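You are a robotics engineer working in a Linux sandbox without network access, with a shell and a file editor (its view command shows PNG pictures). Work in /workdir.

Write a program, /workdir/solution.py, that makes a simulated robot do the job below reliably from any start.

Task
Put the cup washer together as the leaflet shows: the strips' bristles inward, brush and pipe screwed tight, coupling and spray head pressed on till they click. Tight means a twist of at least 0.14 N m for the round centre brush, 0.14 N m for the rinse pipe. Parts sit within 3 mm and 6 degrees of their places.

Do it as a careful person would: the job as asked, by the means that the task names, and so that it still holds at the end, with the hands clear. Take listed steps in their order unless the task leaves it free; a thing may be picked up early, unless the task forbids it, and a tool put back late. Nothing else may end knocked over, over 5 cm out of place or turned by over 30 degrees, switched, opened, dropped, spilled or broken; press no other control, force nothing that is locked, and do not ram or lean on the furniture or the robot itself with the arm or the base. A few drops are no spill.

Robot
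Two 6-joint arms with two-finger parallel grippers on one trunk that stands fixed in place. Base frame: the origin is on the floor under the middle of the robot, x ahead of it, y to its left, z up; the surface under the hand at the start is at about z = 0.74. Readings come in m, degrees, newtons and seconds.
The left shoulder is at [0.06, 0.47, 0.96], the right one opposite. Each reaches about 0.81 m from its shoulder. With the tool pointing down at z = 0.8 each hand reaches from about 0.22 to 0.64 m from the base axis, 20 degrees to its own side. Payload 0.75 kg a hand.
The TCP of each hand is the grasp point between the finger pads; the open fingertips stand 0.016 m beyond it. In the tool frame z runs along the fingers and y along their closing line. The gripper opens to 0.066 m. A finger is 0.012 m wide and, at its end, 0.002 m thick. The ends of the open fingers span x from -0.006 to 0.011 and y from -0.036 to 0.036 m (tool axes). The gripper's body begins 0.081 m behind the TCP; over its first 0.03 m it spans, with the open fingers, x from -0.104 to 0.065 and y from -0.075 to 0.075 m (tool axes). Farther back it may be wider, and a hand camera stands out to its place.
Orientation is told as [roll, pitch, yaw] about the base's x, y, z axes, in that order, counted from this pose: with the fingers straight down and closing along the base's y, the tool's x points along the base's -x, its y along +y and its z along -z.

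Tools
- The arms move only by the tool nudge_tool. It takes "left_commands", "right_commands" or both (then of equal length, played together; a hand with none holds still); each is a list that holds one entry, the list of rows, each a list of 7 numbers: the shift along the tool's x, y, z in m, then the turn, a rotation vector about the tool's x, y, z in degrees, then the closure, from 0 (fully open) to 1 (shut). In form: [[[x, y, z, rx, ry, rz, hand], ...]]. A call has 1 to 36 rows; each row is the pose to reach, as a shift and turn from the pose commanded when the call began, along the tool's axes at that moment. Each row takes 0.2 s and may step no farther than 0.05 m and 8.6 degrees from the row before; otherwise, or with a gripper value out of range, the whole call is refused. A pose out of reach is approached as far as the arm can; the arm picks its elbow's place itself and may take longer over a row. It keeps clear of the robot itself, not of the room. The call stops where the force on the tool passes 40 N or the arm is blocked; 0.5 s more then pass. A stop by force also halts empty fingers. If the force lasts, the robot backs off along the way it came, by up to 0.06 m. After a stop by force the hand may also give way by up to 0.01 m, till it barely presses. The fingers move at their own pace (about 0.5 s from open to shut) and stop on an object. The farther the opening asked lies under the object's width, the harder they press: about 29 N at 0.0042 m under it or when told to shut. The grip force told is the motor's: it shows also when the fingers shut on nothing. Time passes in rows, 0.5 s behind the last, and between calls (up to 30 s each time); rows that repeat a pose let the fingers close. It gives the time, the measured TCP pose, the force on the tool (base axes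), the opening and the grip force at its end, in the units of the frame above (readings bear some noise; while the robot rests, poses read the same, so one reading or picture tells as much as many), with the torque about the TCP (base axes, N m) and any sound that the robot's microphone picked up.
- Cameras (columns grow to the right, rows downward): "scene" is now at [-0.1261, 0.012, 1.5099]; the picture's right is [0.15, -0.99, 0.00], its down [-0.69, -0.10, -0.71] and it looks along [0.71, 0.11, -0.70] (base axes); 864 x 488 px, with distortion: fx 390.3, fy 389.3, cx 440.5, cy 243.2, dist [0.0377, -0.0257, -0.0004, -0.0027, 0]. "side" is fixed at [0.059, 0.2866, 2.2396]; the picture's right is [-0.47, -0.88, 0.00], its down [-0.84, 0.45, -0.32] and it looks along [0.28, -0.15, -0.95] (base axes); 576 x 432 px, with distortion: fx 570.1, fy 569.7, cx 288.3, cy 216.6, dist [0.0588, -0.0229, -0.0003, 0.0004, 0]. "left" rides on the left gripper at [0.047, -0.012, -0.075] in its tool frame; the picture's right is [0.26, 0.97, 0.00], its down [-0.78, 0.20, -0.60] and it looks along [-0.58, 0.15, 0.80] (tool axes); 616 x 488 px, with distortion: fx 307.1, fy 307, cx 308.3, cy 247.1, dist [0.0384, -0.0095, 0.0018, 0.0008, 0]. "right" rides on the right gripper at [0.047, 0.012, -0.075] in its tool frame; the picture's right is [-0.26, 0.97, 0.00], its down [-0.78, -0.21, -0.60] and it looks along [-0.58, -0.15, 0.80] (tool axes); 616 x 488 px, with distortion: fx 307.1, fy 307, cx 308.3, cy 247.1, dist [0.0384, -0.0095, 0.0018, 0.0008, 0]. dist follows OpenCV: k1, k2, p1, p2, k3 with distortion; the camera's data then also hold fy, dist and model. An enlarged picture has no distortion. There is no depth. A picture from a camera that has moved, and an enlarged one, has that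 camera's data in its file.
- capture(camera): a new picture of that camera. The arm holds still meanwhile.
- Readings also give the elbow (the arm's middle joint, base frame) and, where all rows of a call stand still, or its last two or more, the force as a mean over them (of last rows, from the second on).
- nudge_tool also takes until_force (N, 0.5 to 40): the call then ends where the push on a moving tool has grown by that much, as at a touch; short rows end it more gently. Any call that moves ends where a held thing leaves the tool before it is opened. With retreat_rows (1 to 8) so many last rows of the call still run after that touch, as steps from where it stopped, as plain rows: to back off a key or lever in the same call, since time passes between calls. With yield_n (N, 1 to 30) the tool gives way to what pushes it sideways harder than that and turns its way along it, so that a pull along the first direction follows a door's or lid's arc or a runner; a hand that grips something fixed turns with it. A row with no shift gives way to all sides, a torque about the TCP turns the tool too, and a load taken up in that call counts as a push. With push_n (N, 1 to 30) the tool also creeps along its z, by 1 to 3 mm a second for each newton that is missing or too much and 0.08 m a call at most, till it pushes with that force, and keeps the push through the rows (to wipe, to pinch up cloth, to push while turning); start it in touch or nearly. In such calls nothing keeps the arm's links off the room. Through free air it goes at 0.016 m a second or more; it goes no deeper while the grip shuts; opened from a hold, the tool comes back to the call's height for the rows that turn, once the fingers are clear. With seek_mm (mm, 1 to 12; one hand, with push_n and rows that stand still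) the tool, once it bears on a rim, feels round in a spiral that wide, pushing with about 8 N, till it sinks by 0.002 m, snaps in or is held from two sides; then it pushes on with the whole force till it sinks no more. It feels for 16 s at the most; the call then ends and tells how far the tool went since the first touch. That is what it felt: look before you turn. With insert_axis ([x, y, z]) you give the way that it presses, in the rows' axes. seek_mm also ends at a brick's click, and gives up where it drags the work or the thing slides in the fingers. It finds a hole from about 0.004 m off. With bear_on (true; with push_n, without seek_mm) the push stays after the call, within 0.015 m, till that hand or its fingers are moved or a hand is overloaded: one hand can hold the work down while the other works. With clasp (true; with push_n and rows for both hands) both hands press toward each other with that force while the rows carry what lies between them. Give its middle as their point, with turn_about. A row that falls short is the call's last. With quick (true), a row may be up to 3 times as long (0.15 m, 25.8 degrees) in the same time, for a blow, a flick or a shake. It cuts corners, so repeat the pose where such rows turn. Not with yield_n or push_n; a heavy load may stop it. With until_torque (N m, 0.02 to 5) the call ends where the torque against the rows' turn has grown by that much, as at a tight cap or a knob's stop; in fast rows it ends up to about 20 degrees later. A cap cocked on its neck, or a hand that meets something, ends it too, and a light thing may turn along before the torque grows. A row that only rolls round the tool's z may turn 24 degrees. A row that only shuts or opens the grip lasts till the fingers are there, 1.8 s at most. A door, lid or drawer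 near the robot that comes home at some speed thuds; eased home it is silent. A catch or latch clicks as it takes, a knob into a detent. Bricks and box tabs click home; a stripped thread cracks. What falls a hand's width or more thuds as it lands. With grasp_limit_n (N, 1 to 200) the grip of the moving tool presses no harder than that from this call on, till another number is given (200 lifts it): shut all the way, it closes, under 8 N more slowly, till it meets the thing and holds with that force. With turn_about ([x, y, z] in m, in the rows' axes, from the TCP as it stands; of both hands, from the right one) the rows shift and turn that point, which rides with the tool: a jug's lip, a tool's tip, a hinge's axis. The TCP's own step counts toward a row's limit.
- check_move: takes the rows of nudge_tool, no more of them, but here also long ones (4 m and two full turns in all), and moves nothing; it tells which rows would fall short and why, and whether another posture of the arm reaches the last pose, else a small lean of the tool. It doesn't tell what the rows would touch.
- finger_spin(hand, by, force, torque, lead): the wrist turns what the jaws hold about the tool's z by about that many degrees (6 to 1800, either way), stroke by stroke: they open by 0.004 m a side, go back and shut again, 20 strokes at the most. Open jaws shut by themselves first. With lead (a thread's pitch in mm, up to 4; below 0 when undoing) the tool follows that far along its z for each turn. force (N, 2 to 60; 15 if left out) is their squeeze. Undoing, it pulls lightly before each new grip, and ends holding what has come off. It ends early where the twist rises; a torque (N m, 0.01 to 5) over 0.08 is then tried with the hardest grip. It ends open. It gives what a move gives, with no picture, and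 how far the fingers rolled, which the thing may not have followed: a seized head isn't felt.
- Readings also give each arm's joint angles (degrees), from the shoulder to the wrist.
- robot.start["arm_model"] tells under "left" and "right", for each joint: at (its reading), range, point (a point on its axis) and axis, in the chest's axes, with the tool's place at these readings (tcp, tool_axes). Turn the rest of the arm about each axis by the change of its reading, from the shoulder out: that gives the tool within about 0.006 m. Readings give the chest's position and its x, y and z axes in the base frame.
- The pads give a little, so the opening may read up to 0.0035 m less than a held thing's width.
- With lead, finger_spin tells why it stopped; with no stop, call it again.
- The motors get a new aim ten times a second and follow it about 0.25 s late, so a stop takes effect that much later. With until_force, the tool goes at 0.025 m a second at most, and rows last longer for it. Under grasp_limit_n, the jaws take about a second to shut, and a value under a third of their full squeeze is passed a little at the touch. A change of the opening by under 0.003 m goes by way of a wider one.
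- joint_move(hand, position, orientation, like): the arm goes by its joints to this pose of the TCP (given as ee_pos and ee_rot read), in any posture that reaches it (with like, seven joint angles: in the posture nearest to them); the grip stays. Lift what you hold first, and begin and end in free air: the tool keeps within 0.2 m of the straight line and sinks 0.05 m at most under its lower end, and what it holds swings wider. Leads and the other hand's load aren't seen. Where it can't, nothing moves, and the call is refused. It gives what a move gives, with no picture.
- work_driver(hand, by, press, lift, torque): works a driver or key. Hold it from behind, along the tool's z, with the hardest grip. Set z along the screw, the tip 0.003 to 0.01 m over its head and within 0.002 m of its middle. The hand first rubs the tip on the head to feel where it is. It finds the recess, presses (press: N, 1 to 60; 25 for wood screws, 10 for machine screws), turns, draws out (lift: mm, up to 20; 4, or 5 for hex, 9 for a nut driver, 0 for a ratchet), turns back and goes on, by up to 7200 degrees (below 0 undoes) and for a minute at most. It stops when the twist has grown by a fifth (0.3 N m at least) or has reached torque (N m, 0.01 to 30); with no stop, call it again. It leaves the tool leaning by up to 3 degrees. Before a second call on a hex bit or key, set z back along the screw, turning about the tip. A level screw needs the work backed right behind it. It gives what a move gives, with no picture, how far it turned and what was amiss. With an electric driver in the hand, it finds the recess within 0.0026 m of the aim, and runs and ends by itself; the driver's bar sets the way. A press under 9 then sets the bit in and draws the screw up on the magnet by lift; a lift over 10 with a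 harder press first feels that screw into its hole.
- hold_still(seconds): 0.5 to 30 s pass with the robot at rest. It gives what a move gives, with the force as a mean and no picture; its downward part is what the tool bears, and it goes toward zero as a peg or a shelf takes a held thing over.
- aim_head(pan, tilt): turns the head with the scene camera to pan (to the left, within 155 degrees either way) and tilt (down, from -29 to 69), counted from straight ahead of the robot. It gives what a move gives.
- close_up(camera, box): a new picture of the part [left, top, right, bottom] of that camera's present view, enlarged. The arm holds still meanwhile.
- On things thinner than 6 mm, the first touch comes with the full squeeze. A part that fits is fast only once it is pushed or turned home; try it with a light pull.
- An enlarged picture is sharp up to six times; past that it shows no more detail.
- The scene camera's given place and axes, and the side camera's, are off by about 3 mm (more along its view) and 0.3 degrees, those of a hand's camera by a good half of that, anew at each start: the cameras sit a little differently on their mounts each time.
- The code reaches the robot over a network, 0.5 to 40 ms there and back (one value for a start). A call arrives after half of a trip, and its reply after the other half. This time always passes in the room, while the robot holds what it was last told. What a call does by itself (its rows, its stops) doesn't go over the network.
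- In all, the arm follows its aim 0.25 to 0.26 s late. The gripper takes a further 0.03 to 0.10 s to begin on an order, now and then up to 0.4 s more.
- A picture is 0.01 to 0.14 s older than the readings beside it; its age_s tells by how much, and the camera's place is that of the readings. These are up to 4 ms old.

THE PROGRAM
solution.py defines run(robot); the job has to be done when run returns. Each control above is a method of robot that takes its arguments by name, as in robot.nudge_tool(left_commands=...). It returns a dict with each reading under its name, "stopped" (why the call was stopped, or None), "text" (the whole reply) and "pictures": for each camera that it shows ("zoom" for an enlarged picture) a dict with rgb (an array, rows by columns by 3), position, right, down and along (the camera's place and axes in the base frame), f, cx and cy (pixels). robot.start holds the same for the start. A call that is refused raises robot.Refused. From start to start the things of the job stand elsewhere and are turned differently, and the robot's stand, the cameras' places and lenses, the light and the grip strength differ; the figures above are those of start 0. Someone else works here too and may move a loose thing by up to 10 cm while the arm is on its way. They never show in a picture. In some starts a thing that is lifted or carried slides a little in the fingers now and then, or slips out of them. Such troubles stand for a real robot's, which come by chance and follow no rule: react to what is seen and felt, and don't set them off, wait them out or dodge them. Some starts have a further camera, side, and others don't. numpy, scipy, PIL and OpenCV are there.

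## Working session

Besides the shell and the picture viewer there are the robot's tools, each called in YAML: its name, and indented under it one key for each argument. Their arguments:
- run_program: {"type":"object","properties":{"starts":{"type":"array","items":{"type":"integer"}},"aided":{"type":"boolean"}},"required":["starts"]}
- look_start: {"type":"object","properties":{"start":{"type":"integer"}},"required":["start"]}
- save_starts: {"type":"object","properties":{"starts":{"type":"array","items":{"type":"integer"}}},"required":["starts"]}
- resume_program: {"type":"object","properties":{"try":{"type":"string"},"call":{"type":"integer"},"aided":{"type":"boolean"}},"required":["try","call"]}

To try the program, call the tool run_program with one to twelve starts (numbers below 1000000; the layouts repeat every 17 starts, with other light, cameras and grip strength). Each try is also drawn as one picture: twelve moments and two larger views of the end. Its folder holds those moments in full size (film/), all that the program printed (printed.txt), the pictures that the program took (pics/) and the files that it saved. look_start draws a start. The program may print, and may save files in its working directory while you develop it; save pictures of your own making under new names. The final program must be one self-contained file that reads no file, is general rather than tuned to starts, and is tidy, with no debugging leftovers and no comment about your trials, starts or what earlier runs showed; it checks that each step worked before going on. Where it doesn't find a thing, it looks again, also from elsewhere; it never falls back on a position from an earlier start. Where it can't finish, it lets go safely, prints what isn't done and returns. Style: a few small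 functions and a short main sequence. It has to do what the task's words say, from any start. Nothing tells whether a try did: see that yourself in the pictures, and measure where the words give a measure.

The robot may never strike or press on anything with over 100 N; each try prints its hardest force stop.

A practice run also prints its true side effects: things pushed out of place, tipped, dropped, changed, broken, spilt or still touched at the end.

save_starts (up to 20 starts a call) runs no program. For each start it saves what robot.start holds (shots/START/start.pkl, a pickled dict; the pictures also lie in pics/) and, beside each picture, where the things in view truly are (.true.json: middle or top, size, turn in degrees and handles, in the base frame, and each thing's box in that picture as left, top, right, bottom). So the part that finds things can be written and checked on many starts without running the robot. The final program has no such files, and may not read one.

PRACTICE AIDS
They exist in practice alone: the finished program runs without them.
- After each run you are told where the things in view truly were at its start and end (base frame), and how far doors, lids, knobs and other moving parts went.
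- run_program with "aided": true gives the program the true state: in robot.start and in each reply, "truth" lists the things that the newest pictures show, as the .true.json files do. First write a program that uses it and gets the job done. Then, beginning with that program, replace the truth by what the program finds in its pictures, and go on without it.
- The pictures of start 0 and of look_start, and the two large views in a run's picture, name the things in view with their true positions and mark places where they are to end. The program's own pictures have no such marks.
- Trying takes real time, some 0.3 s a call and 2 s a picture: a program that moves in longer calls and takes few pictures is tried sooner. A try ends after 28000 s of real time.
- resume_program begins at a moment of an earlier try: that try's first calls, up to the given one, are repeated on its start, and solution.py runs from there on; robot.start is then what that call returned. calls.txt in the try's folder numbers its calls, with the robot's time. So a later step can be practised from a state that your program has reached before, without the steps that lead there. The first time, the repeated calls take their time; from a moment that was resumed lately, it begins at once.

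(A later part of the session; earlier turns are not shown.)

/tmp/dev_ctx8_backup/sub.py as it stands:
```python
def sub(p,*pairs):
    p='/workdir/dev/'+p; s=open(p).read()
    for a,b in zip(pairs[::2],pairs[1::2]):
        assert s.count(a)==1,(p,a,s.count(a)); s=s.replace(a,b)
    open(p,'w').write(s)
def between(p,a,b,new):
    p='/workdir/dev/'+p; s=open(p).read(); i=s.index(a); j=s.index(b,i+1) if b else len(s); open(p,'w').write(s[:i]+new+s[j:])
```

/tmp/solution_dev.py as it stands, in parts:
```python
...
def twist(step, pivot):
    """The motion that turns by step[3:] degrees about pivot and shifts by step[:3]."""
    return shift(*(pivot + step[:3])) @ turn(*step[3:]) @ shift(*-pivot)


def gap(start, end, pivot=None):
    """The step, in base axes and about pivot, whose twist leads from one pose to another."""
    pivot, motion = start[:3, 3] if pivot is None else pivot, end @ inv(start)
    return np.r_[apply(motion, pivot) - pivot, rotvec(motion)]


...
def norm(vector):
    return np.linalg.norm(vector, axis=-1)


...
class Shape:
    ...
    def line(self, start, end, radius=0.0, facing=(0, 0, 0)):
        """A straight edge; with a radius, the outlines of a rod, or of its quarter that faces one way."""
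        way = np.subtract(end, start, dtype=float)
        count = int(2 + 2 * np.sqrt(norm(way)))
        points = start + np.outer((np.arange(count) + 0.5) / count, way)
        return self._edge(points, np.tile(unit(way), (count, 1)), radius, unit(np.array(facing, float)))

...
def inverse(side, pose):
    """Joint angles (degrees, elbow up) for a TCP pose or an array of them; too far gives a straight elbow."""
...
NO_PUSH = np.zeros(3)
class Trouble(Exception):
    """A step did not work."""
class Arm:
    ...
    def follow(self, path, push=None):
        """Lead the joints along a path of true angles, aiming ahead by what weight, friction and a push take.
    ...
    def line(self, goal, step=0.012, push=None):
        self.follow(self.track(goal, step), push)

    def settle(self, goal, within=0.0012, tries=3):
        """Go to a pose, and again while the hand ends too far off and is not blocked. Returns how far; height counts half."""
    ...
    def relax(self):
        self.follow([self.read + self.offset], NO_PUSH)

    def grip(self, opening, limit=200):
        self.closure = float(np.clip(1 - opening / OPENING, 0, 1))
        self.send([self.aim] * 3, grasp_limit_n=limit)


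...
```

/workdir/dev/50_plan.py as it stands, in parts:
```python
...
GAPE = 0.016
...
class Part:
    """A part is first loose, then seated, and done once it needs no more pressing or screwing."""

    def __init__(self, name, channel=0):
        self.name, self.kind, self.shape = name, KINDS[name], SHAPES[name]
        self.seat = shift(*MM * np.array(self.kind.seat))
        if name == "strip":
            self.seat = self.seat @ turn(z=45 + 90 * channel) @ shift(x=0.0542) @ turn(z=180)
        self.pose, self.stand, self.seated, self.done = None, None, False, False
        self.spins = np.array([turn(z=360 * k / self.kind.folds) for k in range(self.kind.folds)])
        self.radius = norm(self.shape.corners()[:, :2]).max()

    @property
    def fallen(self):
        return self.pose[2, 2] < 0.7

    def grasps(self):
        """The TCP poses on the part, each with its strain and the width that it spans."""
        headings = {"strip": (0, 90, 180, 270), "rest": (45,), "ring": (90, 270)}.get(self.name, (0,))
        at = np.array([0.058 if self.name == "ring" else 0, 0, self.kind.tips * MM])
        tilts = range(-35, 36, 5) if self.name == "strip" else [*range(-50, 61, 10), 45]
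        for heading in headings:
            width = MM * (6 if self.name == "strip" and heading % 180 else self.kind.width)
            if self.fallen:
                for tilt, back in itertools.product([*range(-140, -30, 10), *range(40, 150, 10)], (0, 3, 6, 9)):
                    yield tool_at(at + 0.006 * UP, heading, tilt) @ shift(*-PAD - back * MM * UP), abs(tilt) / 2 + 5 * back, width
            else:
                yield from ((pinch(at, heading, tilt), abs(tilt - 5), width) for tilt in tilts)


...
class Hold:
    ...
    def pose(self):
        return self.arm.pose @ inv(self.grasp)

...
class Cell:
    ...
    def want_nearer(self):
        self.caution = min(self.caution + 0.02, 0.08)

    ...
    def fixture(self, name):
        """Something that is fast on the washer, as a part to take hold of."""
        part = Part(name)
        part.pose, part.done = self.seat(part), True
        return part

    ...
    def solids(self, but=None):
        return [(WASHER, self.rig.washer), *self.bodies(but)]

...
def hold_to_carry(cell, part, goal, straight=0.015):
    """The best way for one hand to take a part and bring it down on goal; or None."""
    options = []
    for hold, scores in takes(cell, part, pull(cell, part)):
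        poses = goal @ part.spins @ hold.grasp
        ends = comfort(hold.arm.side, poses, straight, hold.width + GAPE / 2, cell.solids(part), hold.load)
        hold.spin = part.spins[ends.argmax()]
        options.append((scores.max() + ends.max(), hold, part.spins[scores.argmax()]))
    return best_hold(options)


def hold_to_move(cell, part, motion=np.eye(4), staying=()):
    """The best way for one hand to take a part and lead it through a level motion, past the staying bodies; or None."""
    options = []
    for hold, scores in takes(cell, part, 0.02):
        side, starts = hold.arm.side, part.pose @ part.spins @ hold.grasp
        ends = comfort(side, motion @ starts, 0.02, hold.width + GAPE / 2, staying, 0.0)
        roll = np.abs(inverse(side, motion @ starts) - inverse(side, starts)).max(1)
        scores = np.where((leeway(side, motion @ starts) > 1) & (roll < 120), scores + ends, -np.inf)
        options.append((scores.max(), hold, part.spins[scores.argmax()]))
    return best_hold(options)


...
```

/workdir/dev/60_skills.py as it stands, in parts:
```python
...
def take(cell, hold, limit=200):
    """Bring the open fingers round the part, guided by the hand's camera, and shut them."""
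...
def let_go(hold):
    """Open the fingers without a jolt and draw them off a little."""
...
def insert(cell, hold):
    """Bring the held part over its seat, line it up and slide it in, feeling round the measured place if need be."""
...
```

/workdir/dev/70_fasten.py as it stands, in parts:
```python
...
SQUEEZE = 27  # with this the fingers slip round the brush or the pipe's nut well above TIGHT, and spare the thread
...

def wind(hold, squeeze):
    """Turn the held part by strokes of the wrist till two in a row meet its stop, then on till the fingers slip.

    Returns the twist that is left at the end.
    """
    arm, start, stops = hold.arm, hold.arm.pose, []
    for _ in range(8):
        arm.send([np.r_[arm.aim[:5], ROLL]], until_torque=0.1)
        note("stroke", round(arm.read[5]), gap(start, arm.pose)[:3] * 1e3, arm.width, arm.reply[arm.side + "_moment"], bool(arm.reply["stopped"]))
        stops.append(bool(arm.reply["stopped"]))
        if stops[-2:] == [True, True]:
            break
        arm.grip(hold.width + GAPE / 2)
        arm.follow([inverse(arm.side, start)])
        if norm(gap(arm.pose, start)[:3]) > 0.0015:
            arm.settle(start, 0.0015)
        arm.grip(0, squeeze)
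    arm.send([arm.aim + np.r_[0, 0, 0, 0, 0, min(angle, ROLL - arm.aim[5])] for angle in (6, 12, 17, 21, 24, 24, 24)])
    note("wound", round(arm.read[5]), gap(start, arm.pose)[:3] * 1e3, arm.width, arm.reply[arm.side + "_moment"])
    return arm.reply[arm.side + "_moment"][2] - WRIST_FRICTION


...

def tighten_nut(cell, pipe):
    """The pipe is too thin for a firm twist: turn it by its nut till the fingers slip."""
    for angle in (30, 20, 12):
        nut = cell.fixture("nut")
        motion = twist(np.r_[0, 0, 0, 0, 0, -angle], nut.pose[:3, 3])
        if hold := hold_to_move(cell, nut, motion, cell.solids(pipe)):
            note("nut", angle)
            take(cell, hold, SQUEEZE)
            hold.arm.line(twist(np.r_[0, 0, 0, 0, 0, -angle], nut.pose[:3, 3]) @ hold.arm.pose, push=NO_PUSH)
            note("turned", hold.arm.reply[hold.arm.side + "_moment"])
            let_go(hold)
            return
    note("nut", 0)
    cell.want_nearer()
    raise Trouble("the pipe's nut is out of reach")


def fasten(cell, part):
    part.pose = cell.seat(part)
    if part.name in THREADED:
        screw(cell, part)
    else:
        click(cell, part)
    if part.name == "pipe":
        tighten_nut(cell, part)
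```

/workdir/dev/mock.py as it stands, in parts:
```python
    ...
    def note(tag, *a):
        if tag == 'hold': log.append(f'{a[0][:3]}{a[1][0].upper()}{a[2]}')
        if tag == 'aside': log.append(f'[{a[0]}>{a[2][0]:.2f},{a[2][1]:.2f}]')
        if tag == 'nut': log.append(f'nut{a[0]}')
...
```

```bash
cd /workdir; cat dev/55_find.py dev/25_shapes.py
```

```text
# ---------------------------------------------------------------- finding things on the table

PITCH = 0.004
CERTAIN, SURE, LIKELY = 0.97, 0.85, 0.68  # scores of a recognised part
GRID = np.stack(np.meshgrid(np.arange(0.16, 0.86, PITCH), np.arange(-0.52, 0.68, PITCH), TABLE, indexing="ij"), -1)[:, :, 0]
TONES = {  # the shades of each tone: redness, blueness and brightness against the table's wood
    "wood": [(0, 0.02, -0.2)], "grey": [(-0.22, 0.28, 0)], "dark": [(-0.25, 0.3, -1.35)], "red": [(0.8, 0.18, -0.88)],
    "orange": [(0.45, -0.24, -0.76), (0.25, -0.35, -0.3)], "green": [(-0.85, -0.17, -0.15)],
    "yellow": [(-0.1, -0.35, 0), (0, -0.5, -0.15), (0.18, -0.7, -0.36), (0.18, -0.42, -0.6), (0, -0.95, 0), (-0.14, -0.7, 0.28)],
}
MARKS = {  # points of each part by their tone, the large parts first
    "ring": {"grey": 57 * ring_of(8) + 32 * UP},
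    "brush": {"red": np.outer((132, 145), UP), "dark": np.outer((25, 50, 75), UP)},
    "strip": {"grey": np.outer((126, 135), UP), "dark": [(12, 0, 35), (12, 0, 65), (12, 0, 95)]},
    "rest": {"green": np.vstack([22 * ring_of(4), 38 * ring_of(4)]) + 4 * UP},
    "pipe": {"yellow": np.outer((0, 4, 8), UP)},
    "coupling": {"yellow": np.outer((0, 10, 20, 30, 45), UP)},
    "cage": {"orange": np.outer((0, 6, 12, 18), UP), "grey": np.outer((38,), UP)},
    "head": {"yellow": np.outer((2, 10, 18), UP)},
    "sieve": {"grey": np.vstack([np.outer((12, 24), UP), 10 * ring_of(4) + 4 * UP])},
    "sleeve": {"grey": np.vstack([np.outer((0, 6), UP), 10 * ring_of(4) + 24 * UP])},
}
FALLEN = {"cage": (90, 180), "sieve": (111,), "coupling": (103,), "brush": (90,), "strip": (-90, 90), "pipe": (93,),
          "sleeve": (90,), "head": (90, 180)}  # the pitches at which a part can lie


def is_blue(colours):
    red, green, blue = np.moveaxis(colours.astype(float), -1, 0)
    return (blue > 1.45 * red + 4) & (blue > green)


def washer_outline(view, mounted):
    """Likely poses of the washer, from the largest blue patch in a view of the whole table."""
    mask = is_blue(cv2.resize(view.rgb, view.size // 3, interpolation=cv2.INTER_AREA)).astype(np.uint8)
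    mask = cv2.morphologyEx(mask, cv2.MORPH_CLOSE, np.ones((3, 3)))
    count, labels, stats, middles = cv2.connectedComponentsWithStats(cv2.morphologyEx(mask, cv2.MORPH_OPEN, np.ones((3, 3))))
    if count < 2:
        return []
    largest = 1 + stats[1:, cv2.CC_STAT_AREA].argmax()
    mask, middle, guesses = labels == largest, view.on_plane(3 * middles[largest], TABLE + 0.05), []

    def blue_of(pose):
        covers = [view.silhouette(part.shape, pose @ part.seat, 3) for part in mounted if part.name == "ring"]
        return view.silhouette(WASHER, pose, 3) > sum(covers)

    for yaw in range(0, 360, 10):
        pose = shift(*middle[:2], TABLE) @ turn(z=yaw)
        if blue_of(pose).any():
            pose = shift(*(middle - view.on_plane(3 * np.argwhere(blue_of(pose)).mean(0)[::-1], TABLE + 0.05))) @ pose
            guesses.append(((blue_of(pose) & mask).sum() / (blue_of(pose) | mask).sum(), pose))
    return [pose for _, pose in sorted(guesses, key=lambda guess: -guess[0])[:6]]


def find_washer(cell):
    """Measure the washer's place with the head camera, looking for it anew if it is not where it was."""
    rig, mounted = cell.rig, [part for part in cell.parts if part.seated]
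    rig.doubt(0.002)
    for tilt in (50, 44, 56, 50):
        if rig.state[-1].any() and rig.lock(rig.look("scene", around(WASHER, rig.washer, 0.06)), cell.hands() + cell.bodies()):
            return
        park_both(cell)
        cell.robot.aim_head(pan=0, tilt=tilt)
        view, fits = rig.look("scene"), []
        for pose in washer_outline(view, mounted):
            others = [(part.shape, pose @ part.seat) for part in mounted]
            fits.append(fit(rig.shape, pose, view, doubt_of([20, 20, 0, 0, 0, 8]), pose[:3, 3], others,
                            spreads=(9, 9, 6, 6, 4, 3, 2, 1.5)))
        if fits:
            rig.place_washer(max(fits, key=lambda result: result.share).pose)
    raise Trouble("the washer is not seen")


def around(shape, pose, margin):
    return np.vstack([shape.corners(pose) + margin * step for step in ring_of(4)])


def likeness(view):
    """For each tone, a picture of how well the view's pixels match it."""
    pixels = view.project(GRID[35:135:2, 40:245:2])
    colours = sample(view.blurred(0.7), pixels)[view.frames(pixels)] + 12
    warmth = colours[:, 0] / colours[:, 2]
    wood = np.median(colours[warmth >= np.percentile(warmth, 30)], 0)
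    red, green, blue = np.moveaxis(np.log((view.blurred(0.7) + 12) / wood), -1, 0)
    tones = np.dstack([red - green, blue - green, green])
    match = {name: np.exp(-0.5 * np.min([norm((tones - shade) / (0.16, 0.16, 0.6)) for shade in shades], 0) ** 2)
             for name, shades in TONES.items()}
    total = sum(match.values()) + 0.02
    akin = {"orange": match["yellow"], "yellow": match["orange"]}
    match = {name: value / (total - akin.get(name, 0)) for name, value in match.items()}
    match["glare"] = (blue > green) & (green > blue - green + 0.02)
    return {name: value.astype(np.float32) for name, value in match.items()}


def covered(view, bodies):
    """The pixels that show these bodies."""
    mask = sum((view.silhouette(shape, pose) for shape, pose in bodies), np.zeros(view.size[::-1], np.uint8))
    return cv2.dilate(mask, np.ones((7, 7))) > 0


def grounded(part, pose):
    """The pose, turned like this one, in which the part touches the level of the origin."""
    pose = shift(*-pose[:3, 3]) @ pose
    return shift(z=-part.shape.corners(pose)[:, 2].min()) @ pose


def restings(part, fallen):
    """The ways in which a part can rest on the table, each turned about the vertical as often as makes a difference."""
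    ways = [[turn(z=yaw) @ shift(z=part.kind.stand * MM) for yaw in range(0, 360 // part.kind.folds, 15)]]
    for pitch in FALLEN.get(part.name, ()) if fallen else ():
        ways.append([turn(z=yaw) @ grounded(part, turn(y=pitch)) for yaw in range(0, 1 if pitch == 180 else 360, 20)])
    return ways


def tone_score(part, view, match, pose, places, glare):
    """How well the tones at a part's marks, and not those beside it, match for a pose shifted to each place.

    Glare turns the wood grey, so grey beside a part counts only by that share.
    """
    def matched(tone, points):
        pixels = view.project(places + points[:, None, None])
        return np.array([sample(match[tone], table) for table in pixels]) * view.frames(pixels)

    marks = {tone: apply(pose, MM * np.array(points)) for tone, points in MARKS[part.name].items()}
    main, aside = next(iter(marks)), (part.radius + 0.008) * unit(np.cross(pose[:3, 2], view.pose[:3, 2]))
    beside = matched(main, marks[main].mean(0) + np.array([aside, -aside])).mean(0) * (glare if main == "grey" else 0.9)
    return np.vstack([matched(tone, points) for tone, points in marks.items()]).mean(0) - beside


def edge_score(part, view, pose, places):
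    """How well the part's edges match for a pose shifted to each place."""
    middle = view.on_plane(view.size / 2, TABLE)
    points, _, normals = visible_edges(part.shape, shift(*middle) @ pose, view)
    pick = np.linspace(0, len(points), 50, endpoint=False).astype(int)
    return view.agreement(view.project(places[:, None] + points[pick] - middle), normals[pick], 2.0).mean(1) if len(points) else 0


def guesses(cell, part, view, match, poses):
    """A few places on the table or the washer's deck, with a turn among the poses, where the part may be."""
    on_deck = WASHER.distance(apply(inv(cell.rig.washer), GRID + 0.02 * UP)) < 0
    ground = GRID + DECK * MM * UP * on_deck[..., None]
    scores = np.zeros((len(poses), *GRID.shape[:2]))
    for score, pose in zip(scores, poses):
        allowed = cell.table if pose[2, 2] < 0.7 else ~on_deck | (part.kind.stand == 0)
        tones = tone_score(part, view, match, pose, ground, 0.55) * allowed
        likely = tones >= max(np.percentile(tones, 85), min(tones.max(), 0.15))
        score[likely] = tones[likely] + 2 * edge_score(part, view, pose, ground[likely])
    best, turns = scores.max(0), scores.argmax(0)
    peaks = map(tuple, np.argwhere((best == cv2.dilate(best, np.ones((7, 7)))) & (best > 0.3)))
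    return [shift(*ground[peak]) @ poses[turns[peak]] for peak in sorted(peaks, key=lambda peak: -best[peak])[:6]]


def loose_doubt(part, pose, reach):
    """The doubt and the pivot for fitting a loose part that is within about reach millimetres of a pose."""
    lean = 2 if pose[2, 3] > TABLE + 0.008 else 0.2
    yaw = 6 if part.kind.folds < 24 or pose[2, 2] < 0.7 else 0
    return doubt_of([reach, reach, 1.5 + part.kind.stand / 8, lean, lean, yaw]), apply(pose, part.kind.tips * MM * UP)


def bristle_shade(pose, view):
    """How much darker than a strip's upper end the picture is where its bristles would show."""
    bar, bristles = (view.silhouette(Shape().hull(cloud / MM), pose) > 0 for cloud in SHAPES["strip"].clouds)
    shown = bristles & ~bar if apply(inv(pose), view.pose[:3, 3])[0] < 0 else bristles
    end = sample(view.blurred(1.0), view.project(apply(pose, [[0.132 * UP]]))).sum()
    return np.log((0.8 * end + 30) / (view.blurred(1.0)[shown].sum(-1) + 30)).sum() / (bristles.sum() + 1)


def looks_like_top(part, end, view):
    """Whether the end of a part at this pose is the cage's white lid or the head's closed crown."""
    radius = 0.011 if part.name == "cage" else 0.0095
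    colours = sample(view.blurred(0.7), view.project(apply(end, [[0 * UP, *radius * ring_of(12)]])))[0] + 1
    paleness, brightness = colours.min(1) / colours.max(1), colours.sum(1)
    if part.name == "cage":
        return paleness[0] > min(np.percentile(paleness[1:], 25) + 0.15, 0.78)
    return brightness[0] > 0.58 * np.median(brightness[1:])


def right_way_round(part, pose, view):
    """The edges of some parts look alike when they are turned round: the pose as their tones tell it."""
    if part.name == "strip" and bristle_shade(pose @ turn(z=180), view) > bristle_shade(pose, view) + 0.1:
        return pose @ turn(z=180)
    facing = unit(view.pose[:3, 3] - pose[:3, 3]) @ pose[:3, 2]
    if part.name in ("cage", "head") and abs(facing) > 0.3:
        top = pose @ shift(z=0.038 if part.name == "cage" else 0.022)
        if looks_like_top(part, top if facing > 0 else pose, view) != (facing > 0):
            return top @ turn(y=180)
    return pose


def is_embedded(cell, part, pose):
    """Whether a small part at this pose, away from its seat, would have its core inside something else."""
    core = apply(pose, MM * np.outer((5, 10, 15), UP))
    inside = any(shape.distance(apply(inv(place), core)).min() < -0.003 for shape, place in cell.solids(part))
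    return inside and not part.kind.stand and norm((pose - cell.seat(part))[:3, 3]) > 0.012


def is_near(pose, other, distance):
    """Whether two poses of a part put the foot of its axis in about the same place."""
    return norm(apply(pose - other, (0 * UP, 0.02 * UP))).max() < distance


def recognise(cell, part, pose, view, match):
    """Fit a loose part near a pose. Returns how sure that is, by its edges and tones, and the fitted pose."""
    pose, fallen = right_way_round(part, pose, view) if part.name == "strip" else pose, pose[2, 2] < 0.7
    setting = part.shape, pose, view, *loose_doubt(part, pose, 4 + fallen), cell.solids(part)
    found = search(*setting) if fallen else fit(*setting, spreads=(5, 4, 3, 2, 1.5, 1.5))
    tones = tone_score(part, view, match, found.pose, np.zeros((1, 1, 3)), 0.25).item()
    shown = view.shows(part.shape.corners(found.pose), cell.solids(part)).mean()
    decoy = any(name == part.name and is_near(other, found.pose, 0.008) for name, other in cell.decoys)
    odd = 0.3 * (decoy or is_embedded(cell, part, found.pose)) + 0.08 * fallen + max(0.25 - tones, 0)
    score = found.share * min(1.5 * shown, 1) + min(tones, 0.6) / 2 - odd
    note("guess", view, part.shape, found.pose, found.share, part.name, tones, shown, score)
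    return score, found.pose


def detect(cell, part, views, fallen, least):
    """The pose of a part that scores at least so much in one of the (view, likeness) pairs; or None."""
    found, known = [], [(other.shape, other.pose) for other in cell.loose() if other.pose is not None]
    for view, match in views:
        taken = covered(view, known)
        match = {tone: np.where(taken, np.minimum(match[tone], 0.25), match[tone]) for tone in MARKS[part.name]}
        poses = [pose for poses in restings(part, fallen) for pose in guesses(cell, part, view, match, poses)]
        found += [recognise(cell, part, pose, view, match) for pose in poses + [cell.seat(part)] * fallen]
    score, pose = max(found, key=lambda option: option[0], default=(0, None))
    return pose if score > least else None


def lookout(cell, arm, point):
    """A hand camera's view of the table around a point, which also calibrates that arm."""
    way = unit((point - SHOULDER[arm.side]) * (1, 1, 0))
    arm.follow(swing(arm, raised(arm.side, tool_at(point - 0.14 * way, bearing(way), 12), ALOFT - point[2])))
    view = cell.rig.look(arm.side)
    cell.rig.lock(view, cell.bodies())
    park(arm)
    return view


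def lookouts(cell):
    """Views from the empty hands: of the washer, of what it hides from the head, and of the table's front."""
    washer = cell.rig.washer[:3, 3]
    for point in (washer, washer + (0.2, 0, 0), np.array([0.3, 0, TABLE])):
        for arm in cell.arms.values():
            if not arm.hold:
                yield lookout(cell, arm, point)


def measure_room(cell, views):
    """For each point of the grid, how far it is from anything but bare table, the washer and the loose parts."""
    bare = np.zeros(GRID.shape[:2], bool)
    for view, match in views:
        known = covered(view, [(WASHER, cell.rig.washer), *cell.bodies()])
        pixels = view.project(GRID)
        bare |= (sample(np.max([match["wood"], match["glare"], known], 0), pixels) > 0.42) & view.frames(pixels)
    bare = (cv2.blur(bare.astype(float), (5, 5)) > 0.7).astype(np.uint8)
    for shape, pose in (part.stand for part in cell.parts if part.stand):
        bare[shape.distance(apply(inv(pose), GRID + MM * UP)) < 0] = 0
    return PITCH * cv2.distanceTransform(bare, cv2.DIST_L2, 5)


def place_found(cell, part, pose):
    part.pose = pose
    if pose is not None and part.kind.stand and not part.fallen and norm((pose - cell.seat(part))[:2, 3]) > 0.015:
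        part.stand = Shape().tube(36, 0, 34 if part.name == "strip" else 16), shift(*pose[:2, 3], TABLE)


def is_gone(cell, part, views):
    """Whether the views look on the part's place and do not show it there."""
    middle = part.shape.corners(part.pose).mean(0, keepdims=True)
    scores = [recognise(cell, part, part.pose, *pair)[0] for pair in views if pair[0].shows(middle, cell.solids(part))[0]]
    return max(scores, default=1) < LIKELY - 0.05


def find_missing(cell, parts, views, fallen, least):
    """Look in the views for those parts whose place is not known. Tells whether all are known now."""
    for part in parts:
        if part.pose is None:
            place_found(cell, part, detect(cell, part, views, fallen, least))
    return all(part.pose is not None for part in parts)


def survey(cell, fallen=False):
    """Find the washer, the loose parts and the free room: from the head and, for what is missing, from the hands."""
    find_washer(cell)
    held = [arm.hold.part for arm in cell.arms.values() if arm.hold]
    parts = [part for name in MARKS for part in cell.loose() if part.name == name and part not in held]
    tiles = [[(x, y, z) for x, z in ((0.22, TABLE), (0.75, TABLE + 0.18)) for y in ys] for ys in ((0, 0.6), (-0.46, 0.14))]
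    views = [(view, likeness(view)) for view in (cell.rig.look("scene", tile) for tile in tiles)]
    for part in parts:
        if part.pose is not None and is_gone(cell, part, views):
            part.pose = None
    if not any(find_missing(cell, parts, views, fallen, least) for least in (CERTAIN, SURE)):
        for view in lookouts(cell):
            views.append((view, likeness(view)))
            if find_missing(cell, parts, views[-1:], fallen, SURE):
                break
        find_missing(cell, parts, views, fallen, LIKELY)
    cell.room = measure_room(cell, views[:len(tiles)])
    cell.table |= cell.room > 0


# ---------------------------------------------------------------- the washer, its parts and the hand

POT, CAGE, SIEVE, STUD, NIPPLE = (-66, 0), (26, -54), (118, -52), (74, 0), (120.2, 54.2)
DECK = 34


def washer_shape():
    shape = Shape().box((-146.8, -78.8, 7), (146.8, 78.8, DECK - 1.2))
    corners = np.array([(-143.3, -75.3, 0), (143.3, -75.3, 0), (143.3, 75.3, 0), (-143.3, 75.3, 0)])
    for (z, sign), k in itertools.product(((10.5, -1), (29, 1)), range(4)):
        shape.line(corners[k - 1] + z * UP, corners[k] + z * UP, 4.7, unit(corners[k - 1] + corners[k]) + sign * UP)
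    shape.drum(64, DECK, 154, POT, 60).circle(11, 40, POT)
    shape.drum(15.5, DECK, 46.3, CAGE, 12.5, 0.8, rounded=True).drum(18.5, DECK, 42.2, SIEVE, 15.6, 0.8, rounded=True)
    shape.drum(12.8, DECK, 46, STUD).drum(4.5, 46, 59.3, STUD, top=1.2)
    shape.drum(12.8, DECK, 39.8, NIPPLE).drum(7.1, 40, 58, NIPPLE, top=1.3)
    for k, side in itertools.product(range(4), (1, -1)):
        rib = [(56, 12.9), (50, 12.9), (50, 9.5), (47, 9.5), (47, 16), (56, 16)]
        rib = apply(shift(*POT, 152) @ turn(z=45 + 90 * k), [(x, side * y, 0) for x, y in rib])
        for a in (0, 3, 4):
            shape.line(rib[a], rib[a + 1])
    return shape


def pipe_on(shape, at=(0, 0), z=0):
    return shape.drum(13, z, z + 22, at).drum(7, z + 22, z + 125, at, top=1.4)


def rest_shape():
    shape = Shape().drum(12.8, 0, 18, bore=8.4, top=0.5)
    for k in range(4):
        shape.box((12, -3.5, 0), (45.6, 3.5, 6.5), turn(z=90 * k), edges=True)
    return shape


def hand_shape(opening, boxes=()):
    """The fingers, and some boxes of the hand's body, in the tool's frame."""
    shape, sections = Shape(), ((17, (0, 8), (0, 2)), (-52, (-28, 29), (3, 28)), (-81, (-20, 20), (3, 28)))
    for side in (1, -1):
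        shape.hull([(x, side * (y + opening / 2 / MM), z) for z, xs, ys in sections for x in xs for y in ys])
    for corners in boxes:
        shape.box(*corners)
    return shape


WASHER, WASHER_WITH_PIPE = washer_shape(), pipe_on(washer_shape(), STUD, 46)
TABLE_TOP = Shape().box((-2000, -2000, -50), (2000, 2000, 0)), shift(z=TABLE)
PLATFORM = Shape().box((-500, -700, 600), (180, 700, 838)), np.eye(4)  # that the arms stand on
BODY_BOXES = (((-30, -75, -108), (30, 75, -81)), ((30, -22, -100), (66, 22, -72)),
              ((-104, -24, -150), (-55, 24, -100)), ((-30, -32, -235), (30, 32, -120)))
BRISTLES = [(x, y * side, z) for x, y in ((3, 6.5), (20, 9)) for side in (1, -1) for z in (14, 114)]
SHAPES = {
    "cage": Shape().drum(12, 0, 38).circle(10.3, 38),
    "sieve": Shape().drum(15, 0, 5).drum(6, 5, 28, top=1.4),
    "coupling": Shape().drum(14, 0, 22, foot=0.5).drum(11, 22, 32).drum(5.8, 33.8, 56, bore=3.9),
    "brush": Shape().tube(26, 16, 110).drum(9, 0, 14).line((0, 0, 113), (0, 0, 121), 9).drum(13, 122, 151, top=1.3),
    "strip": Shape().box((-3.1, -11.9, 0), (3.1, 11.9, 140), edges=True).hull(BRISTLES),
    "ring": Shape().drum(68, 0, 34, bore=47, top=6.5, rounded=True),
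    "pipe": pipe_on(Shape()),
    "sleeve": Shape().drum(12, 0, 26, bore=7.7),
    "rest": rest_shape(),
    "head": Shape().drum(12, 0, 22, top=7, foot=0.5, rounded=True).circle(7.3, 0),
    "nut": pipe_on(Shape()),
    "socket": Shape().tube(15.5, 0, 38),
    "boss": Shape().tube(12.8, 0, 25),
    "nipple": Shape().tube(7.1, 0, 24),
}
```

```bash
cd /workdir; cat > /tmp/e1.py <<'EOF'
import sys
sys.path.insert(0,'dev')
from sub import *
sub('50_plan.py', '''    @property
    def firm(self):''', '''    @property
    def release(self):
        """The opening at which the fingers are clear of the part, and of the ring's lip."""
        return self.width + (GAPE if self.part.name == "ring" else GAPE / 2)

    @property
    def firm(self):''',
'straight, hold.width + GAPE / 2, cell.solids(part), hold.load)', 'straight, hold.release, cell.solids(part), hold.load)',
'0.02, hold.width + GAPE / 2, staying, 0.0)', '0.02, hold.release, staying, 0.0)')
sub('60_skills.py', '    arm.grip(hold.width + GAPE / 2)\n', '    arm.grip(hold.release)\n')
sub('70_fasten.py', '''        arm.grip(hold.width + GAPE / 2)
        arm.follow([inverse(arm.side, start)])
        if norm(gap(arm.pose, start)[:3]) > 0.0015:
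            arm.settle(start, 0.0015)
        arm.grip(0, squeeze)
''', '''        regrip(hold, start, squeeze)
''', '''def wind(hold, squeeze):''', '''def regrip(hold, start, squeeze):
    """Open the fingers, turn back to where the stroke began, and shut them again."""
    arm = hold.arm
    arm.grip(hold.release)
    arm.follow([inverse(arm.side, start)])
    if norm(gap(arm.pose, start)[:3]) > 0.0015:
        arm.settle(start, 0.0015)
    arm.grip(0, squeeze)


def wind(hold, squeeze):''')
between('70_fasten.py', 'def tighten_nut', 'def fasten', '''def clockwise(part, angle):
    return twist(np.r_[0, 0, 0, 0, 0, -angle], part.pose[:3, 3])


def tighten_nut(cell, pipe):
    """The pipe is too thin for a firm twist: turn it by its nut, in two strokes in which the fingers slip."""
    for angle in (30, 20, 12):
        nut = cell.fixture("nut")
        if hold := hold_to_move(cell, nut, clockwise(nut, angle), cell.solids(pipe)):
            note("nut", angle)
            take(cell, hold, SQUEEZE)
            arm, start = hold.arm, hold.arm.pose
            arm.line(clockwise(nut, angle) @ start, push=NO_PUSH)
            note("turned", arm.reply[arm.side + "_moment"])
            arm.relax()
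            arm.grip(hold.release)
            arm.settle(start, 0.0015)
            arm.grip(0, SQUEEZE)
            arm.line(clockwise(nut, angle) @ start, push=NO_PUSH)
            note("turned", arm.reply[arm.side + "_moment"])
            let_go(hold)
            return
    note("nut", 0)
    cell.want_nearer()
    raise Trouble("the pipe's nut is out of reach")


''')
EOF
cat dev/sub.py; cat dev/75_tow.py
```

```text
def sub(p,*pairs):
    p='/workdir/dev/'+p; s=open(p).read()
    for a,b in zip(pairs[::2],pairs[1::2]):
        assert s.count(a)==1,(p,a,s.count(a)); s=s.replace(a,b)
    open(p,'w').write(s)
def between(p,a,b,new):
    p='/workdir/dev/'+p; s=open(p).read(); i=s.index(a); j=s.index(b,i+1) if b else len(s); open(p,'w').write(s[:i]+new+s[j:])
# ---------------------------------------------------------------- sliding the washer within reach

SPANS = {  # how far a seat may be from the shoulder that brings its part, and from the nearer shoulder
    "cage": (1, 0.65), "sieve": (1, 0.65), "coupling": (1, 0.61), "brush": (0.68, 0.555), "strip": (0.52, 1),
    "ring": (0.6, 1), "pipe": (0.63, 0.555), "sleeve": (1, 0.585), "rest": (1, 0.585), "head": (1, 0.585),
}
SLACK = 0.012
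HALF_PLATE = 0.148 + 0.08j
DRAG_CENTRE, GYRATION = -0.01, 0.11  # of the friction under the washer
WAYS = 0.02 * np.exp(2j * np.pi * np.arange(24) / 24)
OUTLINE = np.concatenate([np.linspace(a, b, 7, endpoint=False) for a, b in itertools.pairwise(
    (HALF_PLATE, -HALF_PLATE.conjugate(), -HALF_PLATE, HALF_PLATE.conjugate(), HALF_PLATE))])


def flat(point):
    """A point of the table as a complex number; a place of the washer is two such, its origin and its x axis."""
    return point[..., 0] + 1j * point[..., 1]


def plate_gap(origin, axis, points):
    local = (points - origin) / axis
    return np.hypot((abs(local.real) - HALF_PLATE.real).clip(0), (abs(local.imag) - HALF_PLATE.imag).clip(0))


def span(origin, axis, part, side):
    """How far a part's seat is from a shoulder, and somewhat farther if the pot stands between them."""
    seat, pot = flat(part.seat[:3, 3]), complex(*POT) * MM
    way = (flat(SHOULDER[side]) - origin) / axis - seat
    if abs(seat - pot) < 0.06:
        return abs(way + seat - pot)
    return abs(way) + 0.08 * np.clip(2 * np.cos(np.angle(way / (pot - seat))) - 0.8, 0, 1)


def overreach(part, origin, axis, caution):
    """By how much places of the washer put a part's seat too far from the shoulders, or the washer too near the part.

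    With caution, a part is no longer to be handed over by way of the table, nor to stand close by the plate.
    """
    spans, (bring, work) = {side: span(origin, axis, part, side) for side in SHOULDER}, SPANS[part.name]
    over = np.minimum(*spans.values()) - work
    if part.pose is not None and not part.seated:
        side, place = nearest_side(part.pose[:3, 3]), flat(part.pose[:3, 3])
        way = flat(SHOULDER[side]) - place
        wrist = place + way / abs(way) * np.clip(abs(way) - 0.56, 0, 0.13)
        crowding = 0.12 - abs(origin + axis * complex(*POT) * MM - wrist) - bool(part.kind.stand)
        if caution and part.pose[2, 3] < TABLE + 0.025:
            crowding = np.maximum(crowding, 0.015 - plate_gap(origin, axis, place))
        over = np.maximum(np.maximum(over, crowding), spans[side] - (min(bring, 0.66) if caution else bring))
    return over + caution


def hardship(cell, origin, axis):
    """How badly places of the washer suit the next step and, less so, the later ones."""
    steps = {part.name: part for part in cell.parts if not part.done}.values()
    overs = [overreach(part, origin, axis, cell.caution * (k == 0)).clip(0) for k, part in enumerate(steps)]
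    return sum((2 * over + 0.25 * (over > SLACK / 2)) * (1 if k else 4) for k, over in enumerate(overs))


@dataclass
class Tow:
    """A series of pulls on the washer."""
    score: float
    effort: float
    trail: list  # the washer's places along the way
    legs: list  # the hitch of each pull and the place where it ends
    struck: np.ndarray  # which of the loose parts stand in the way


def room_at(cell, points):
    rows, columns = (((axis - first) / PITCH).round().astype(int).clip(0, size - 1) for axis, first, size in
                     zip((points.real, points.imag), GRID[0, 0], GRID.shape))
    return cell.room[rows, columns]


def pulls(origin, axis, hitch):
    """The places, step by step, of the washer as it trails a hitch that is pulled in each of the ways."""
    places = [(origin + 0 * WAYS, axis + 0 * WAYS)]
    for _ in range(6):
        origin, axis = places[-1]
        lever = axis * (hitch - DRAG_CENTRE)
        turned = axis * np.exp(1j * (lever.conj() * WAYS).imag / (GYRATION ** 2 + abs(lever) ** 2))
        places.append((origin + WAYS + (axis - turned) * hitch, turned))
    return np.swapaxes(places, 0, 1)


def longer_tows(cell, tow, hitch, parts):
    """The tows that add one pull by this hitch."""
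    origins, axes = pulls(*tow.trail[-1], flat(hitch.seat[:3, 3]))
    room = room_at(cell, origins[..., None] + axes[..., None] * OUTLINE)
    reach = np.min([np.maximum.accumulate(span(origins, axes, hitch, side)) for side in SHOULDER], 0)
    able = np.logical_and.accumulate((room >= np.minimum(room[0] - 0.003, 0.018).clip(min(room[0].min(), 0.008))).all(-1)) & (reach < 0.7)
    gaps = plate_gap(origins[..., None], axes[..., None], flat(np.array([part.pose[:3, 3] for part in parts]).reshape(-1, 3)))
    needs = np.minimum(np.array([part.radius + 0.022 for part in parts]), gaps[0] - 0.002)
    struck = np.logical_or.accumulate(gaps < needs) | tow.struck
    efforts = tow.effort + (0.3 if hitch.name in CLICKING else 0.08) + 0.02 * np.arange(len(origins))[:, None] + (reach - 0.6).clip(0)
    scores = efforts + struck @ np.array([5 if part.kind.stand else 0.1 + part.radius for part in parts]) + hardship(cell, origins, axes)
    for step, way in np.argwhere(able[1:]) + (1, 0):
        trail = list(zip(origins[1:step + 1, way], axes[1:step + 1, way]))
        yield Tow(scores[step, way], efforts[step, way], tow.trail + trail, tow.legs + [(hitch, trail[-1])], struck[step, way])


def hitches(cell):
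    """What the washer can be pulled by, with the parts that are on it by now."""
    seated, done = {part.name for part in cell.parts if part.seated}, {part.name for part in cell.parts if part.done}
    usable = {"socket": True, "boss": "pipe" not in seated, "nipple": "coupling" not in seated, "coupling": "coupling" in done}
    return [cell.fixture(name) for name in usable if usable[name]]


def washer_place(cell):
    return flat(cell.rig.washer[:3, 3]), flat(cell.rig.washer[:3, 0])


def is_barred(cell, hitch, place):
    return any(name == hitch.name and norm(np.subtract(place, other) * (1, 0.15)) < 0.04 for name, other in cell.barred)


def plan_tow(cell, parts):
    """The best tow, by a beam search; it has no legs if none is worth it."""
    place = washer_place(cell)
    best = Tow(hardship(cell, *place), 0, [place], [], np.zeros(len(parts), bool))
    beam, usable = [best], hitches(cell)
    for _ in range(8):
        tows = [longer for tow in beam if tow.effort + 0.1 < best.score for hitch in usable
                if not is_barred(cell, hitch, tow.trail[-1]) for longer in longer_tows(cell, tow, hitch, parts)]
        distinct = {}
        for tow in sorted(tows, key=lambda tow: tow.score):
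            origin, axis = tow.trail[-1]
            distinct.setdefault((round(origin.real / 0.03), round(origin.imag / 0.03), round(np.angle(axis) / 0.2)), tow)
        beam = list(distinct.values())[:80]
        best = min([best, *beam[:1]], key=lambda tow: tow.score)
    return best


def drag(arm, motion, lift):
    """Lead the hand through a level motion in short stretches, lifting by some newtons and pulling as hard as it takes."""
    start = arm.pose
    way = gap(start, motion @ start)
    count, force = int(norm(way[:3]) / 0.021) + 1, 8 * unit(way[:3])
    for stretch in range(1, count + 4):
        goal = twist(way * min(stretch / count, 1), start[:3, 3]) @ start
        arm.line(goal, 0.007, force + lift * UP)
        short = (goal - arm.pose)[:3, 3] * (1, 1, 0)
        note("dragged", gap(goal, arm.pose), force, arm.width)
        if stretch >= count and short @ unit(way[:3]) < 0.005 or arm.width < 0.005:
            return
        force = force + 250 * short
        force *= min(25 / norm(force), 1)


def tow_by(cell, hitch, place):
    """Slide the washer to a place by a hitch. Tells whether a hand could take hold of it for that."""
    origin, axis = place
    goal = shift(origin.real, origin.imag, cell.rig.washer[2, 3]) @ turn(z=np.angle(axis, deg=True))
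    motion = goal @ inv(cell.rig.washer)
    hold = hold_to_move(cell, hitch, motion, cell.on_table())
    if hold:
        take(cell, hold)
        on_washer, hold.arm.clicked = inv(cell.rig.washer) @ hold.pose, True
        with contextlib.suppress(Trouble):
            drag(hold.arm, motion, -4 if hitch.name in CLICKING else 2)
        cell.rig.place_washer(hold.pose @ inv(on_washer))
        if not press_home(hold):
            next(part for part in cell.parts if part.name == "coupling").done = False
        let_go(hold)
        park(hold.arm)
        hold.arm.reset(hold.arm.home)
        find_washer(cell)
        note("towed", gap(goal, cell.rig.washer))
    return bool(hold)


def free_places(cell, part, resting, trail):
    """Poses for a part on the open table, clear of the washer's trail, that suit both its taker and its mounter."""
    corners = part.shape.corners(resting)
    middle, spots = flat(corners.mean(0)), flat(GRID[::3, ::3]).ravel()
    radius = abs(flat(corners) - middle).max()
    gaps = [room_at(cell, spots) + 0.012, *(plate_gap(*place, spots) for place in trail)]
    gaps += [abs(spots - flat(pose[:3, 3])) for _, pose in cell.decoys]
    gaps += [abs(spots[:, None] - flat(other.shape.corners(other.pose))).min(1) for other in cell.loose()
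             if other is not part and other.pose is not None]
    spare, (origin, axis) = np.min(gaps, 0) - radius - 0.028, trail[-1]
    mounter = min(SHOULDER, key=lambda side: span(origin, axis, part, side))
    taker, mounter = (abs(spots - flat(SHOULDER[side])) for side in (nearest_side(part.pose[:3, 3]), mounter))
    cost = 2 * (taker - 0.56).clip(0) + 4 * (mounter - 0.55).clip(0) - 2 * spare.clip(None, 0.03)
    cost = np.where((spare > 0) & (np.minimum(taker, mounter) > 0.27), cost + 0.3 * abs(spots - flat(part.pose[:3, 3])), np.inf)
    for _ in range(5):
        if cost.min() < np.inf:
            best = spots[cost.argmin()]
            cost[abs(spots - best) < 0.05] = np.inf
            yield shift((best - middle).real, (best - middle).imag, TABLE) @ resting


def handier_poses(part):
    """How to set a part down: upright if it can stand, else lying with its top toward the robot, or away from it."""
    if part.name not in ("strip", "brush"):
        yield np.eye(4)
    if part.fallen and part.name in FALLEN:
        outward = bearing(part.pose[:3, 3] - SHOULDER[nearest_side(part.pose[:3, 3])])
        lying = grounded(part, part.pose if part.pose[2, 2] > -0.7 else turn(y=90))
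        for yaw in (180, 0):
            yield turn(z=outward + yaw - bearing(lying[:3, 2])) @ lying


def move_aside(cell, part, trail):
    """Put a loose part out of the way and handier. Tells whether a hand could."""
    for resting in handier_poses(part):
        for goal in free_places(cell, part, resting, trail):
            if not is_near(goal, part.pose, 0.015) and (hold := hold_to_carry(cell, part, goal)):
                note("aside", part.name, hold.arm.side, goal[:2, 3], goal[:3, 2])
                pick(cell, hold)
                set_down(cell, hold, goal @ hold.spin)
                return True
    return False


def bring_near(cell, part):
    """Slide the washer till the hands can reach a part's seat, first clearing loose parts out of its way."""
    cell.barred = []
    for _ in range(16):
        if overreach(part, *washer_place(cell), cell.caution) < SLACK:
            return
        parts = [loose for loose in cell.loose() if loose.pose is not None]
        tow = plan_tow(cell, parts)
        note("plan", round(tow.score, 2), [hitch.name for hitch, _ in tow.legs], len(tow.trail), [p.name for p, s in zip(parts, tow.struck) if s])
        if not tow.legs:
            return
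        if tow.struck.any():
            if not move_aside(cell, parts[tow.struck.argmax()], tow.trail):
                raise Trouble("a part is in the washer's way")
        elif not tow_by(cell, *tow.legs[0]):
            cell.barred.append((tow.legs[0][0].name, tow.trail[0]))
```

```bash
cd /workdir; cat dev/10_geometry.py dev/45_rig.py dev/30_kin.py
```

```text
"""Assemble the cup washer as its leaflet shows."""
import contextlib
import itertools
from dataclasses import dataclass

import cv2
import numpy as np
from scipy.spatial import ConvexHull
from scipy.spatial.transform import Rotation

MM = 0.001
TABLE = 0.74
UP = np.array([0.0, 0.0, 1.0])


# ---------------------------------------------------------------- poses (4 x 4 matrices)

def turn(x=0.0, y=0.0, z=0.0):
    """The pose that turns by this rotation vector, in degrees."""
    pose = np.eye(4)
    pose[:3, :3] = cv2.Rodrigues(np.radians(np.array([x, y, z], float)))[0]
    return pose


def shift(x=0.0, y=0.0, z=0.0):
    pose = np.eye(4)
    pose[:3, 3] = x, y, z
    return pose


def inv(pose):
    out = np.eye(4)
    out[:3, :3] = pose[:3, :3].T
    out[:3, 3] = -out[:3, :3] @ pose[:3, 3]
    return out


def apply(pose, points):
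    return np.asarray(points) @ pose[:3, :3].T + pose[:3, 3]


def rotvec(pose):
    return Rotation.from_matrix(pose[:3, :3]).as_rotvec(degrees=True)


def twist(step, pivot):
    """The motion that turns by step[3:] degrees about pivot and shifts by step[:3]."""
    return shift(*(pivot + step[:3])) @ turn(*step[3:]) @ shift(*-pivot)


def gap(start, end, pivot=None):
    """The step, in base axes and about pivot, whose twist leads from one pose to another."""
    pivot, motion = start[:3, 3] if pivot is None else pivot, end @ inv(start)
    return np.r_[apply(motion, pivot) - pivot, rotvec(motion)]


def bearing(vector):
    return np.degrees(np.arctan2(vector[1], vector[0]))


def wrap(angle, period=360.0):
    return (angle + period / 2) % period - period / 2


def norm(vector):
    return np.linalg.norm(vector, axis=-1)


def unit(vector):
    return vector / (norm(vector)[..., None] + 1e-12)


# ---------------------------------------------------------------- cameras and calibration

SEEN = 0.38  # the least share of its edges by which a thing counts as seen
BLOCKS = {"left": [1, 1, 1.5, 3, 3, 3], "right": [1, 1, 1.5, 3, 3, 3],
          "left camera": [0.001] * 3 + [0.2] * 3, "right camera": [0.001] * 3 + [0.2] * 3,
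          "scene camera": [0.003, 0.003, 0.005, 0.3, 0.3, 0.3], "washer": [0, 0, 0.0003, 0, 0, 0]}


class Rig:
    """The cameras, with a Kalman filter for the joints' offsets, the cameras' mounts and the washer's place."""

    def __init__(self, robot, arms):
        self.robot, self.arms = robot, arms
        self.state, self.covariance = np.zeros((len(BLOCKS), 6)), np.diag(np.ravel(list(BLOCKS.values())) ** 2)
        self.lenses = {name: View(robot.start["pictures"][name]) for name in ("left", "right", "scene")}
        self.shape = WASHER
        self.mounts = {side: inv(pose_read(robot.start, side)) @ self.lenses[side].pose for side in arms}

    @property
    def washer(self):
        return shift(z=TABLE) @ shift(*self.state[-1, :3]) @ turn(*self.state[-1, 3:])

    def doubt(self, distance):
        """Allow for the washer to have slid by about this much."""
        self.covariance[-6:, -6:] += np.diag([distance, distance, 0, 0, 0, 300 * distance]) ** 2

    def place_washer(self, pose):
        self.state[-1, [0, 1, 5]] = *pose[:2, 3], bearing(pose[:3, 0])
        self.doubt(0.01)

    def true_camera(self, name, given, state):
        block = dict(zip(BLOCKS, state))
        if name in self.arms:
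            read = self.arms[name].read
            given = forward(name, read + block[name]) @ inv(forward(name, read)) @ given
        return given @ twist(block[name + " camera"], np.zeros(3))

    def camera_in_hand(self, side):
        return self.mounts[side] @ twist(dict(zip(BLOCKS, self.state))[side + " camera"], np.zeros(3))

    def look(self, name, points=None, least=0.25):
        """An enlarged picture of some points, or of all that the camera sees."""
        lens = self.lenses[name]
        if name in self.arms:
            lens.pose = self.arms[name].pose @ self.mounts[name]
        middle, half = lens.size / 2, lens.size / 2
        if points is not None:
            pixels = lens.project(points).clip(0, lens.size)
            half = half * np.clip((np.ptp(pixels, axis=0) / lens.size).max(), least, 1)
            middle = np.clip((pixels.min(0) + pixels.max(0)) / 2, half, lens.size - half)
        box = np.r_[middle - half, middle + half].round().astype(int).tolist()
        view = View(self.robot.close_up(camera=name, box=box)["pictures"]["zoom"])
        view.name = name
        view.pose = lens.pose = self.true_camera(name, view.given, self.state)
        if name in self.arms:
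            view.hand = hand_shape(self.arms[name].width), inv(self.mounts[name])
        return view

    def expect(self, view):
        """How the washer's pose in the view, as a step about the camera, depends on the filter's state."""
        def seen(state):
            washer = shift(z=TABLE) @ shift(*state[-1, :3]) @ turn(*state[-1, 3:])
            return view.pose @ inv(self.true_camera(view.name, view.given, state)) @ washer
        steps = 1e-4 * np.eye(self.state.size).reshape(-1, *self.state.shape)
        return np.array([gap(self.washer, seen(self.state + step), view.pose[:3, 3]) for step in steps]).T / 1e-4

    def learn(self, slopes, surprise, noise):
        """Update the filter; a great surprise means that the washer has slid."""
        if surprise @ np.linalg.solve(slopes @ self.covariance @ slopes.T + noise, surprise) > 25:
            note("surprise", surprise)
            self.doubt(0.01)
        gain = self.covariance @ slopes.T @ np.linalg.inv(slopes @ self.covariance @ slopes.T + noise)
        self.state += (gain @ surprise).reshape(self.state.shape)
        self.covariance -= gain @ slopes @ self.covariance
        self.covariance[:12, :12] += 0.02 ** 2 * np.eye(12)
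        self.arms["left"].offset, self.arms["right"].offset = self.state[:2]

    def lock(self, view, others=()):
        """Fit the washer in a view, learn from it and set the view's pose by it; view.doubt is about the camera."""
        eye, slopes = view.pose[:3, 3], self.expect(view)
        wobble = doubt_of([0.8] * 3 + [0.25] * 3) * (1 if view.name in self.arms else 0.02)
        view.doubt = slopes @ self.covariance @ slopes.T + wobble
        found = search(self.shape, self.washer, view, 2.25 * np.diag(np.diag(view.doubt)), eye, others)
        note("lock", view, self.shape, found.pose, found.share)
        if found.share > SEEN:
            self.learn(slopes, gap(self.washer, found.pose, eye), found.doubt + wobble)
            view.pose, view.doubt = self.washer @ inv(found.pose) @ view.pose, found.doubt
        return found.share > SEEN


# ---------------------------------------------------------------- the arms' kinematics

SHOULDER = {"left": np.array([0.06, 0.47, 0.96]), "right": np.array([0.06, -0.47, 0.96])}
UPPER, FORE, HAND, CRANK = 0.3059, 0.3, 0.1997, 11.31
DOWN = turn(y=180)
LOWEST, HIGHEST = np.array([-170, -95, 30, -120, 15, -168]), np.array([170, 68.5, 165, 120, 121, 168])
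STIFFNESS = np.array([75, 265, 227, 56, 100, 60])  # N m per radian
DRAG = np.array([0.23, 0.6, 0.42, 0.1, 0.15, 0.22])  # degrees that a joint trails for its friction
WEIGHTS = np.array([[0, 0, 0], [3.5, 2.3, 0], [0, 2.3, 1.35], [0, 0, 0.42], [0, 0, 0.47], [0, 0, 0]])  # N m of level links


def chain(side, q):
    """The frames after each of the six joints, and that of the TCP."""
    links = (shift(*SHOULDER[side]) @ turn(z=q[0]), turn(y=q[1] + CRANK), shift(z=UPPER) @ turn(y=q[2] - CRANK),
             turn(z=q[3]), shift(z=FORE) @ turn(y=q[4]), turn(z=q[5]), shift(z=HAND))
    return list(itertools.accumulate(links, np.matmul))


def forward(side, q):
    return chain(side, q)[-1]


def inverse(side, pose):
    """Joint angles (degrees, elbow up) for a TCP pose or an array of them; too far gives a straight elbow."""
    x, y, z = np.moveaxis(pose[..., :3, 3] - HAND * pose[..., :3, 2] - SHOULDER[side], -1, 0)
    far = np.minimum(np.sqrt(x * x + y * y + z * z), UPPER + FORE - 1e-6)
    inner = np.arccos(np.clip((UPPER ** 2 + far ** 2 - FORE ** 2) / (2 * UPPER * far), -1, 1))
    bend = np.arccos(np.clip((far ** 2 - UPPER ** 2 - FORE ** 2) / (2 * UPPER * FORE), -1, 1))
    heading, lean = np.arctan2(y, x), np.arctan2(np.hypot(x, y), z) - inner
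    forearm = Rotation.from_euler("ZY", np.stack([heading, lean + bend], -1)).as_matrix()
    rest = np.swapaxes(forearm, -1, -2) @ pose[..., :3, :3]
    angles = (heading, lean, bend, np.arctan2(rest[..., 1, 2], rest[..., 0, 2]),
              np.arccos(np.clip(rest[..., 2, 2], -1, 1)), np.arctan2(rest[..., 2, 1], -rest[..., 2, 0]))
    return np.degrees(np.stack(angles, -1)) + (0, -CRANK, CRANK, 0, 0, 0)


def leeway(side, pose):
    """How many degrees the joints keep from their limits; below zero the pose is out of reach."""
    q = inverse(side, pose)
    return np.minimum(q - LOWEST, HIGHEST - q).min(-1)


def give(side, q, push):
    """By how many degrees the joints yield to the arm's weight while the TCP pushes with this force."""
    *frames, tcp = chain(side, q)
    axes = np.array([frame[:3, k] for frame, k in zip(frames, (2, 1, 1, 2, 1, 2))])
    levers = axes @ np.cross(UP, [frames[1][:3, 2], frames[2][:3, 2], tcp[:3, 2]]).T
    torques = np.cross(axes, tcp[:3, 3] - np.array(frames)[:, :3, 3]) @ push - (levers * WEIGHTS).sum(1)
    return np.degrees(torques / STIFFNESS)


def pose_read(reply, side):
    pose = shift(*reply[side + "_ee_pos"])
    pose[:3, :3] = Rotation.from_euler("xyz", reply[side + "_ee_rot"], degrees=True).as_matrix()
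    return pose @ DOWN


def nearest_side(point):
    return "left" if point[1] > 0 else "right"


def tool_at(point, heading, tilt):
    """The TCP pose whose fingers close level and lean by tilt toward heading."""
    return shift(*point) @ turn(z=heading) @ turn(y=180 - tilt)
```

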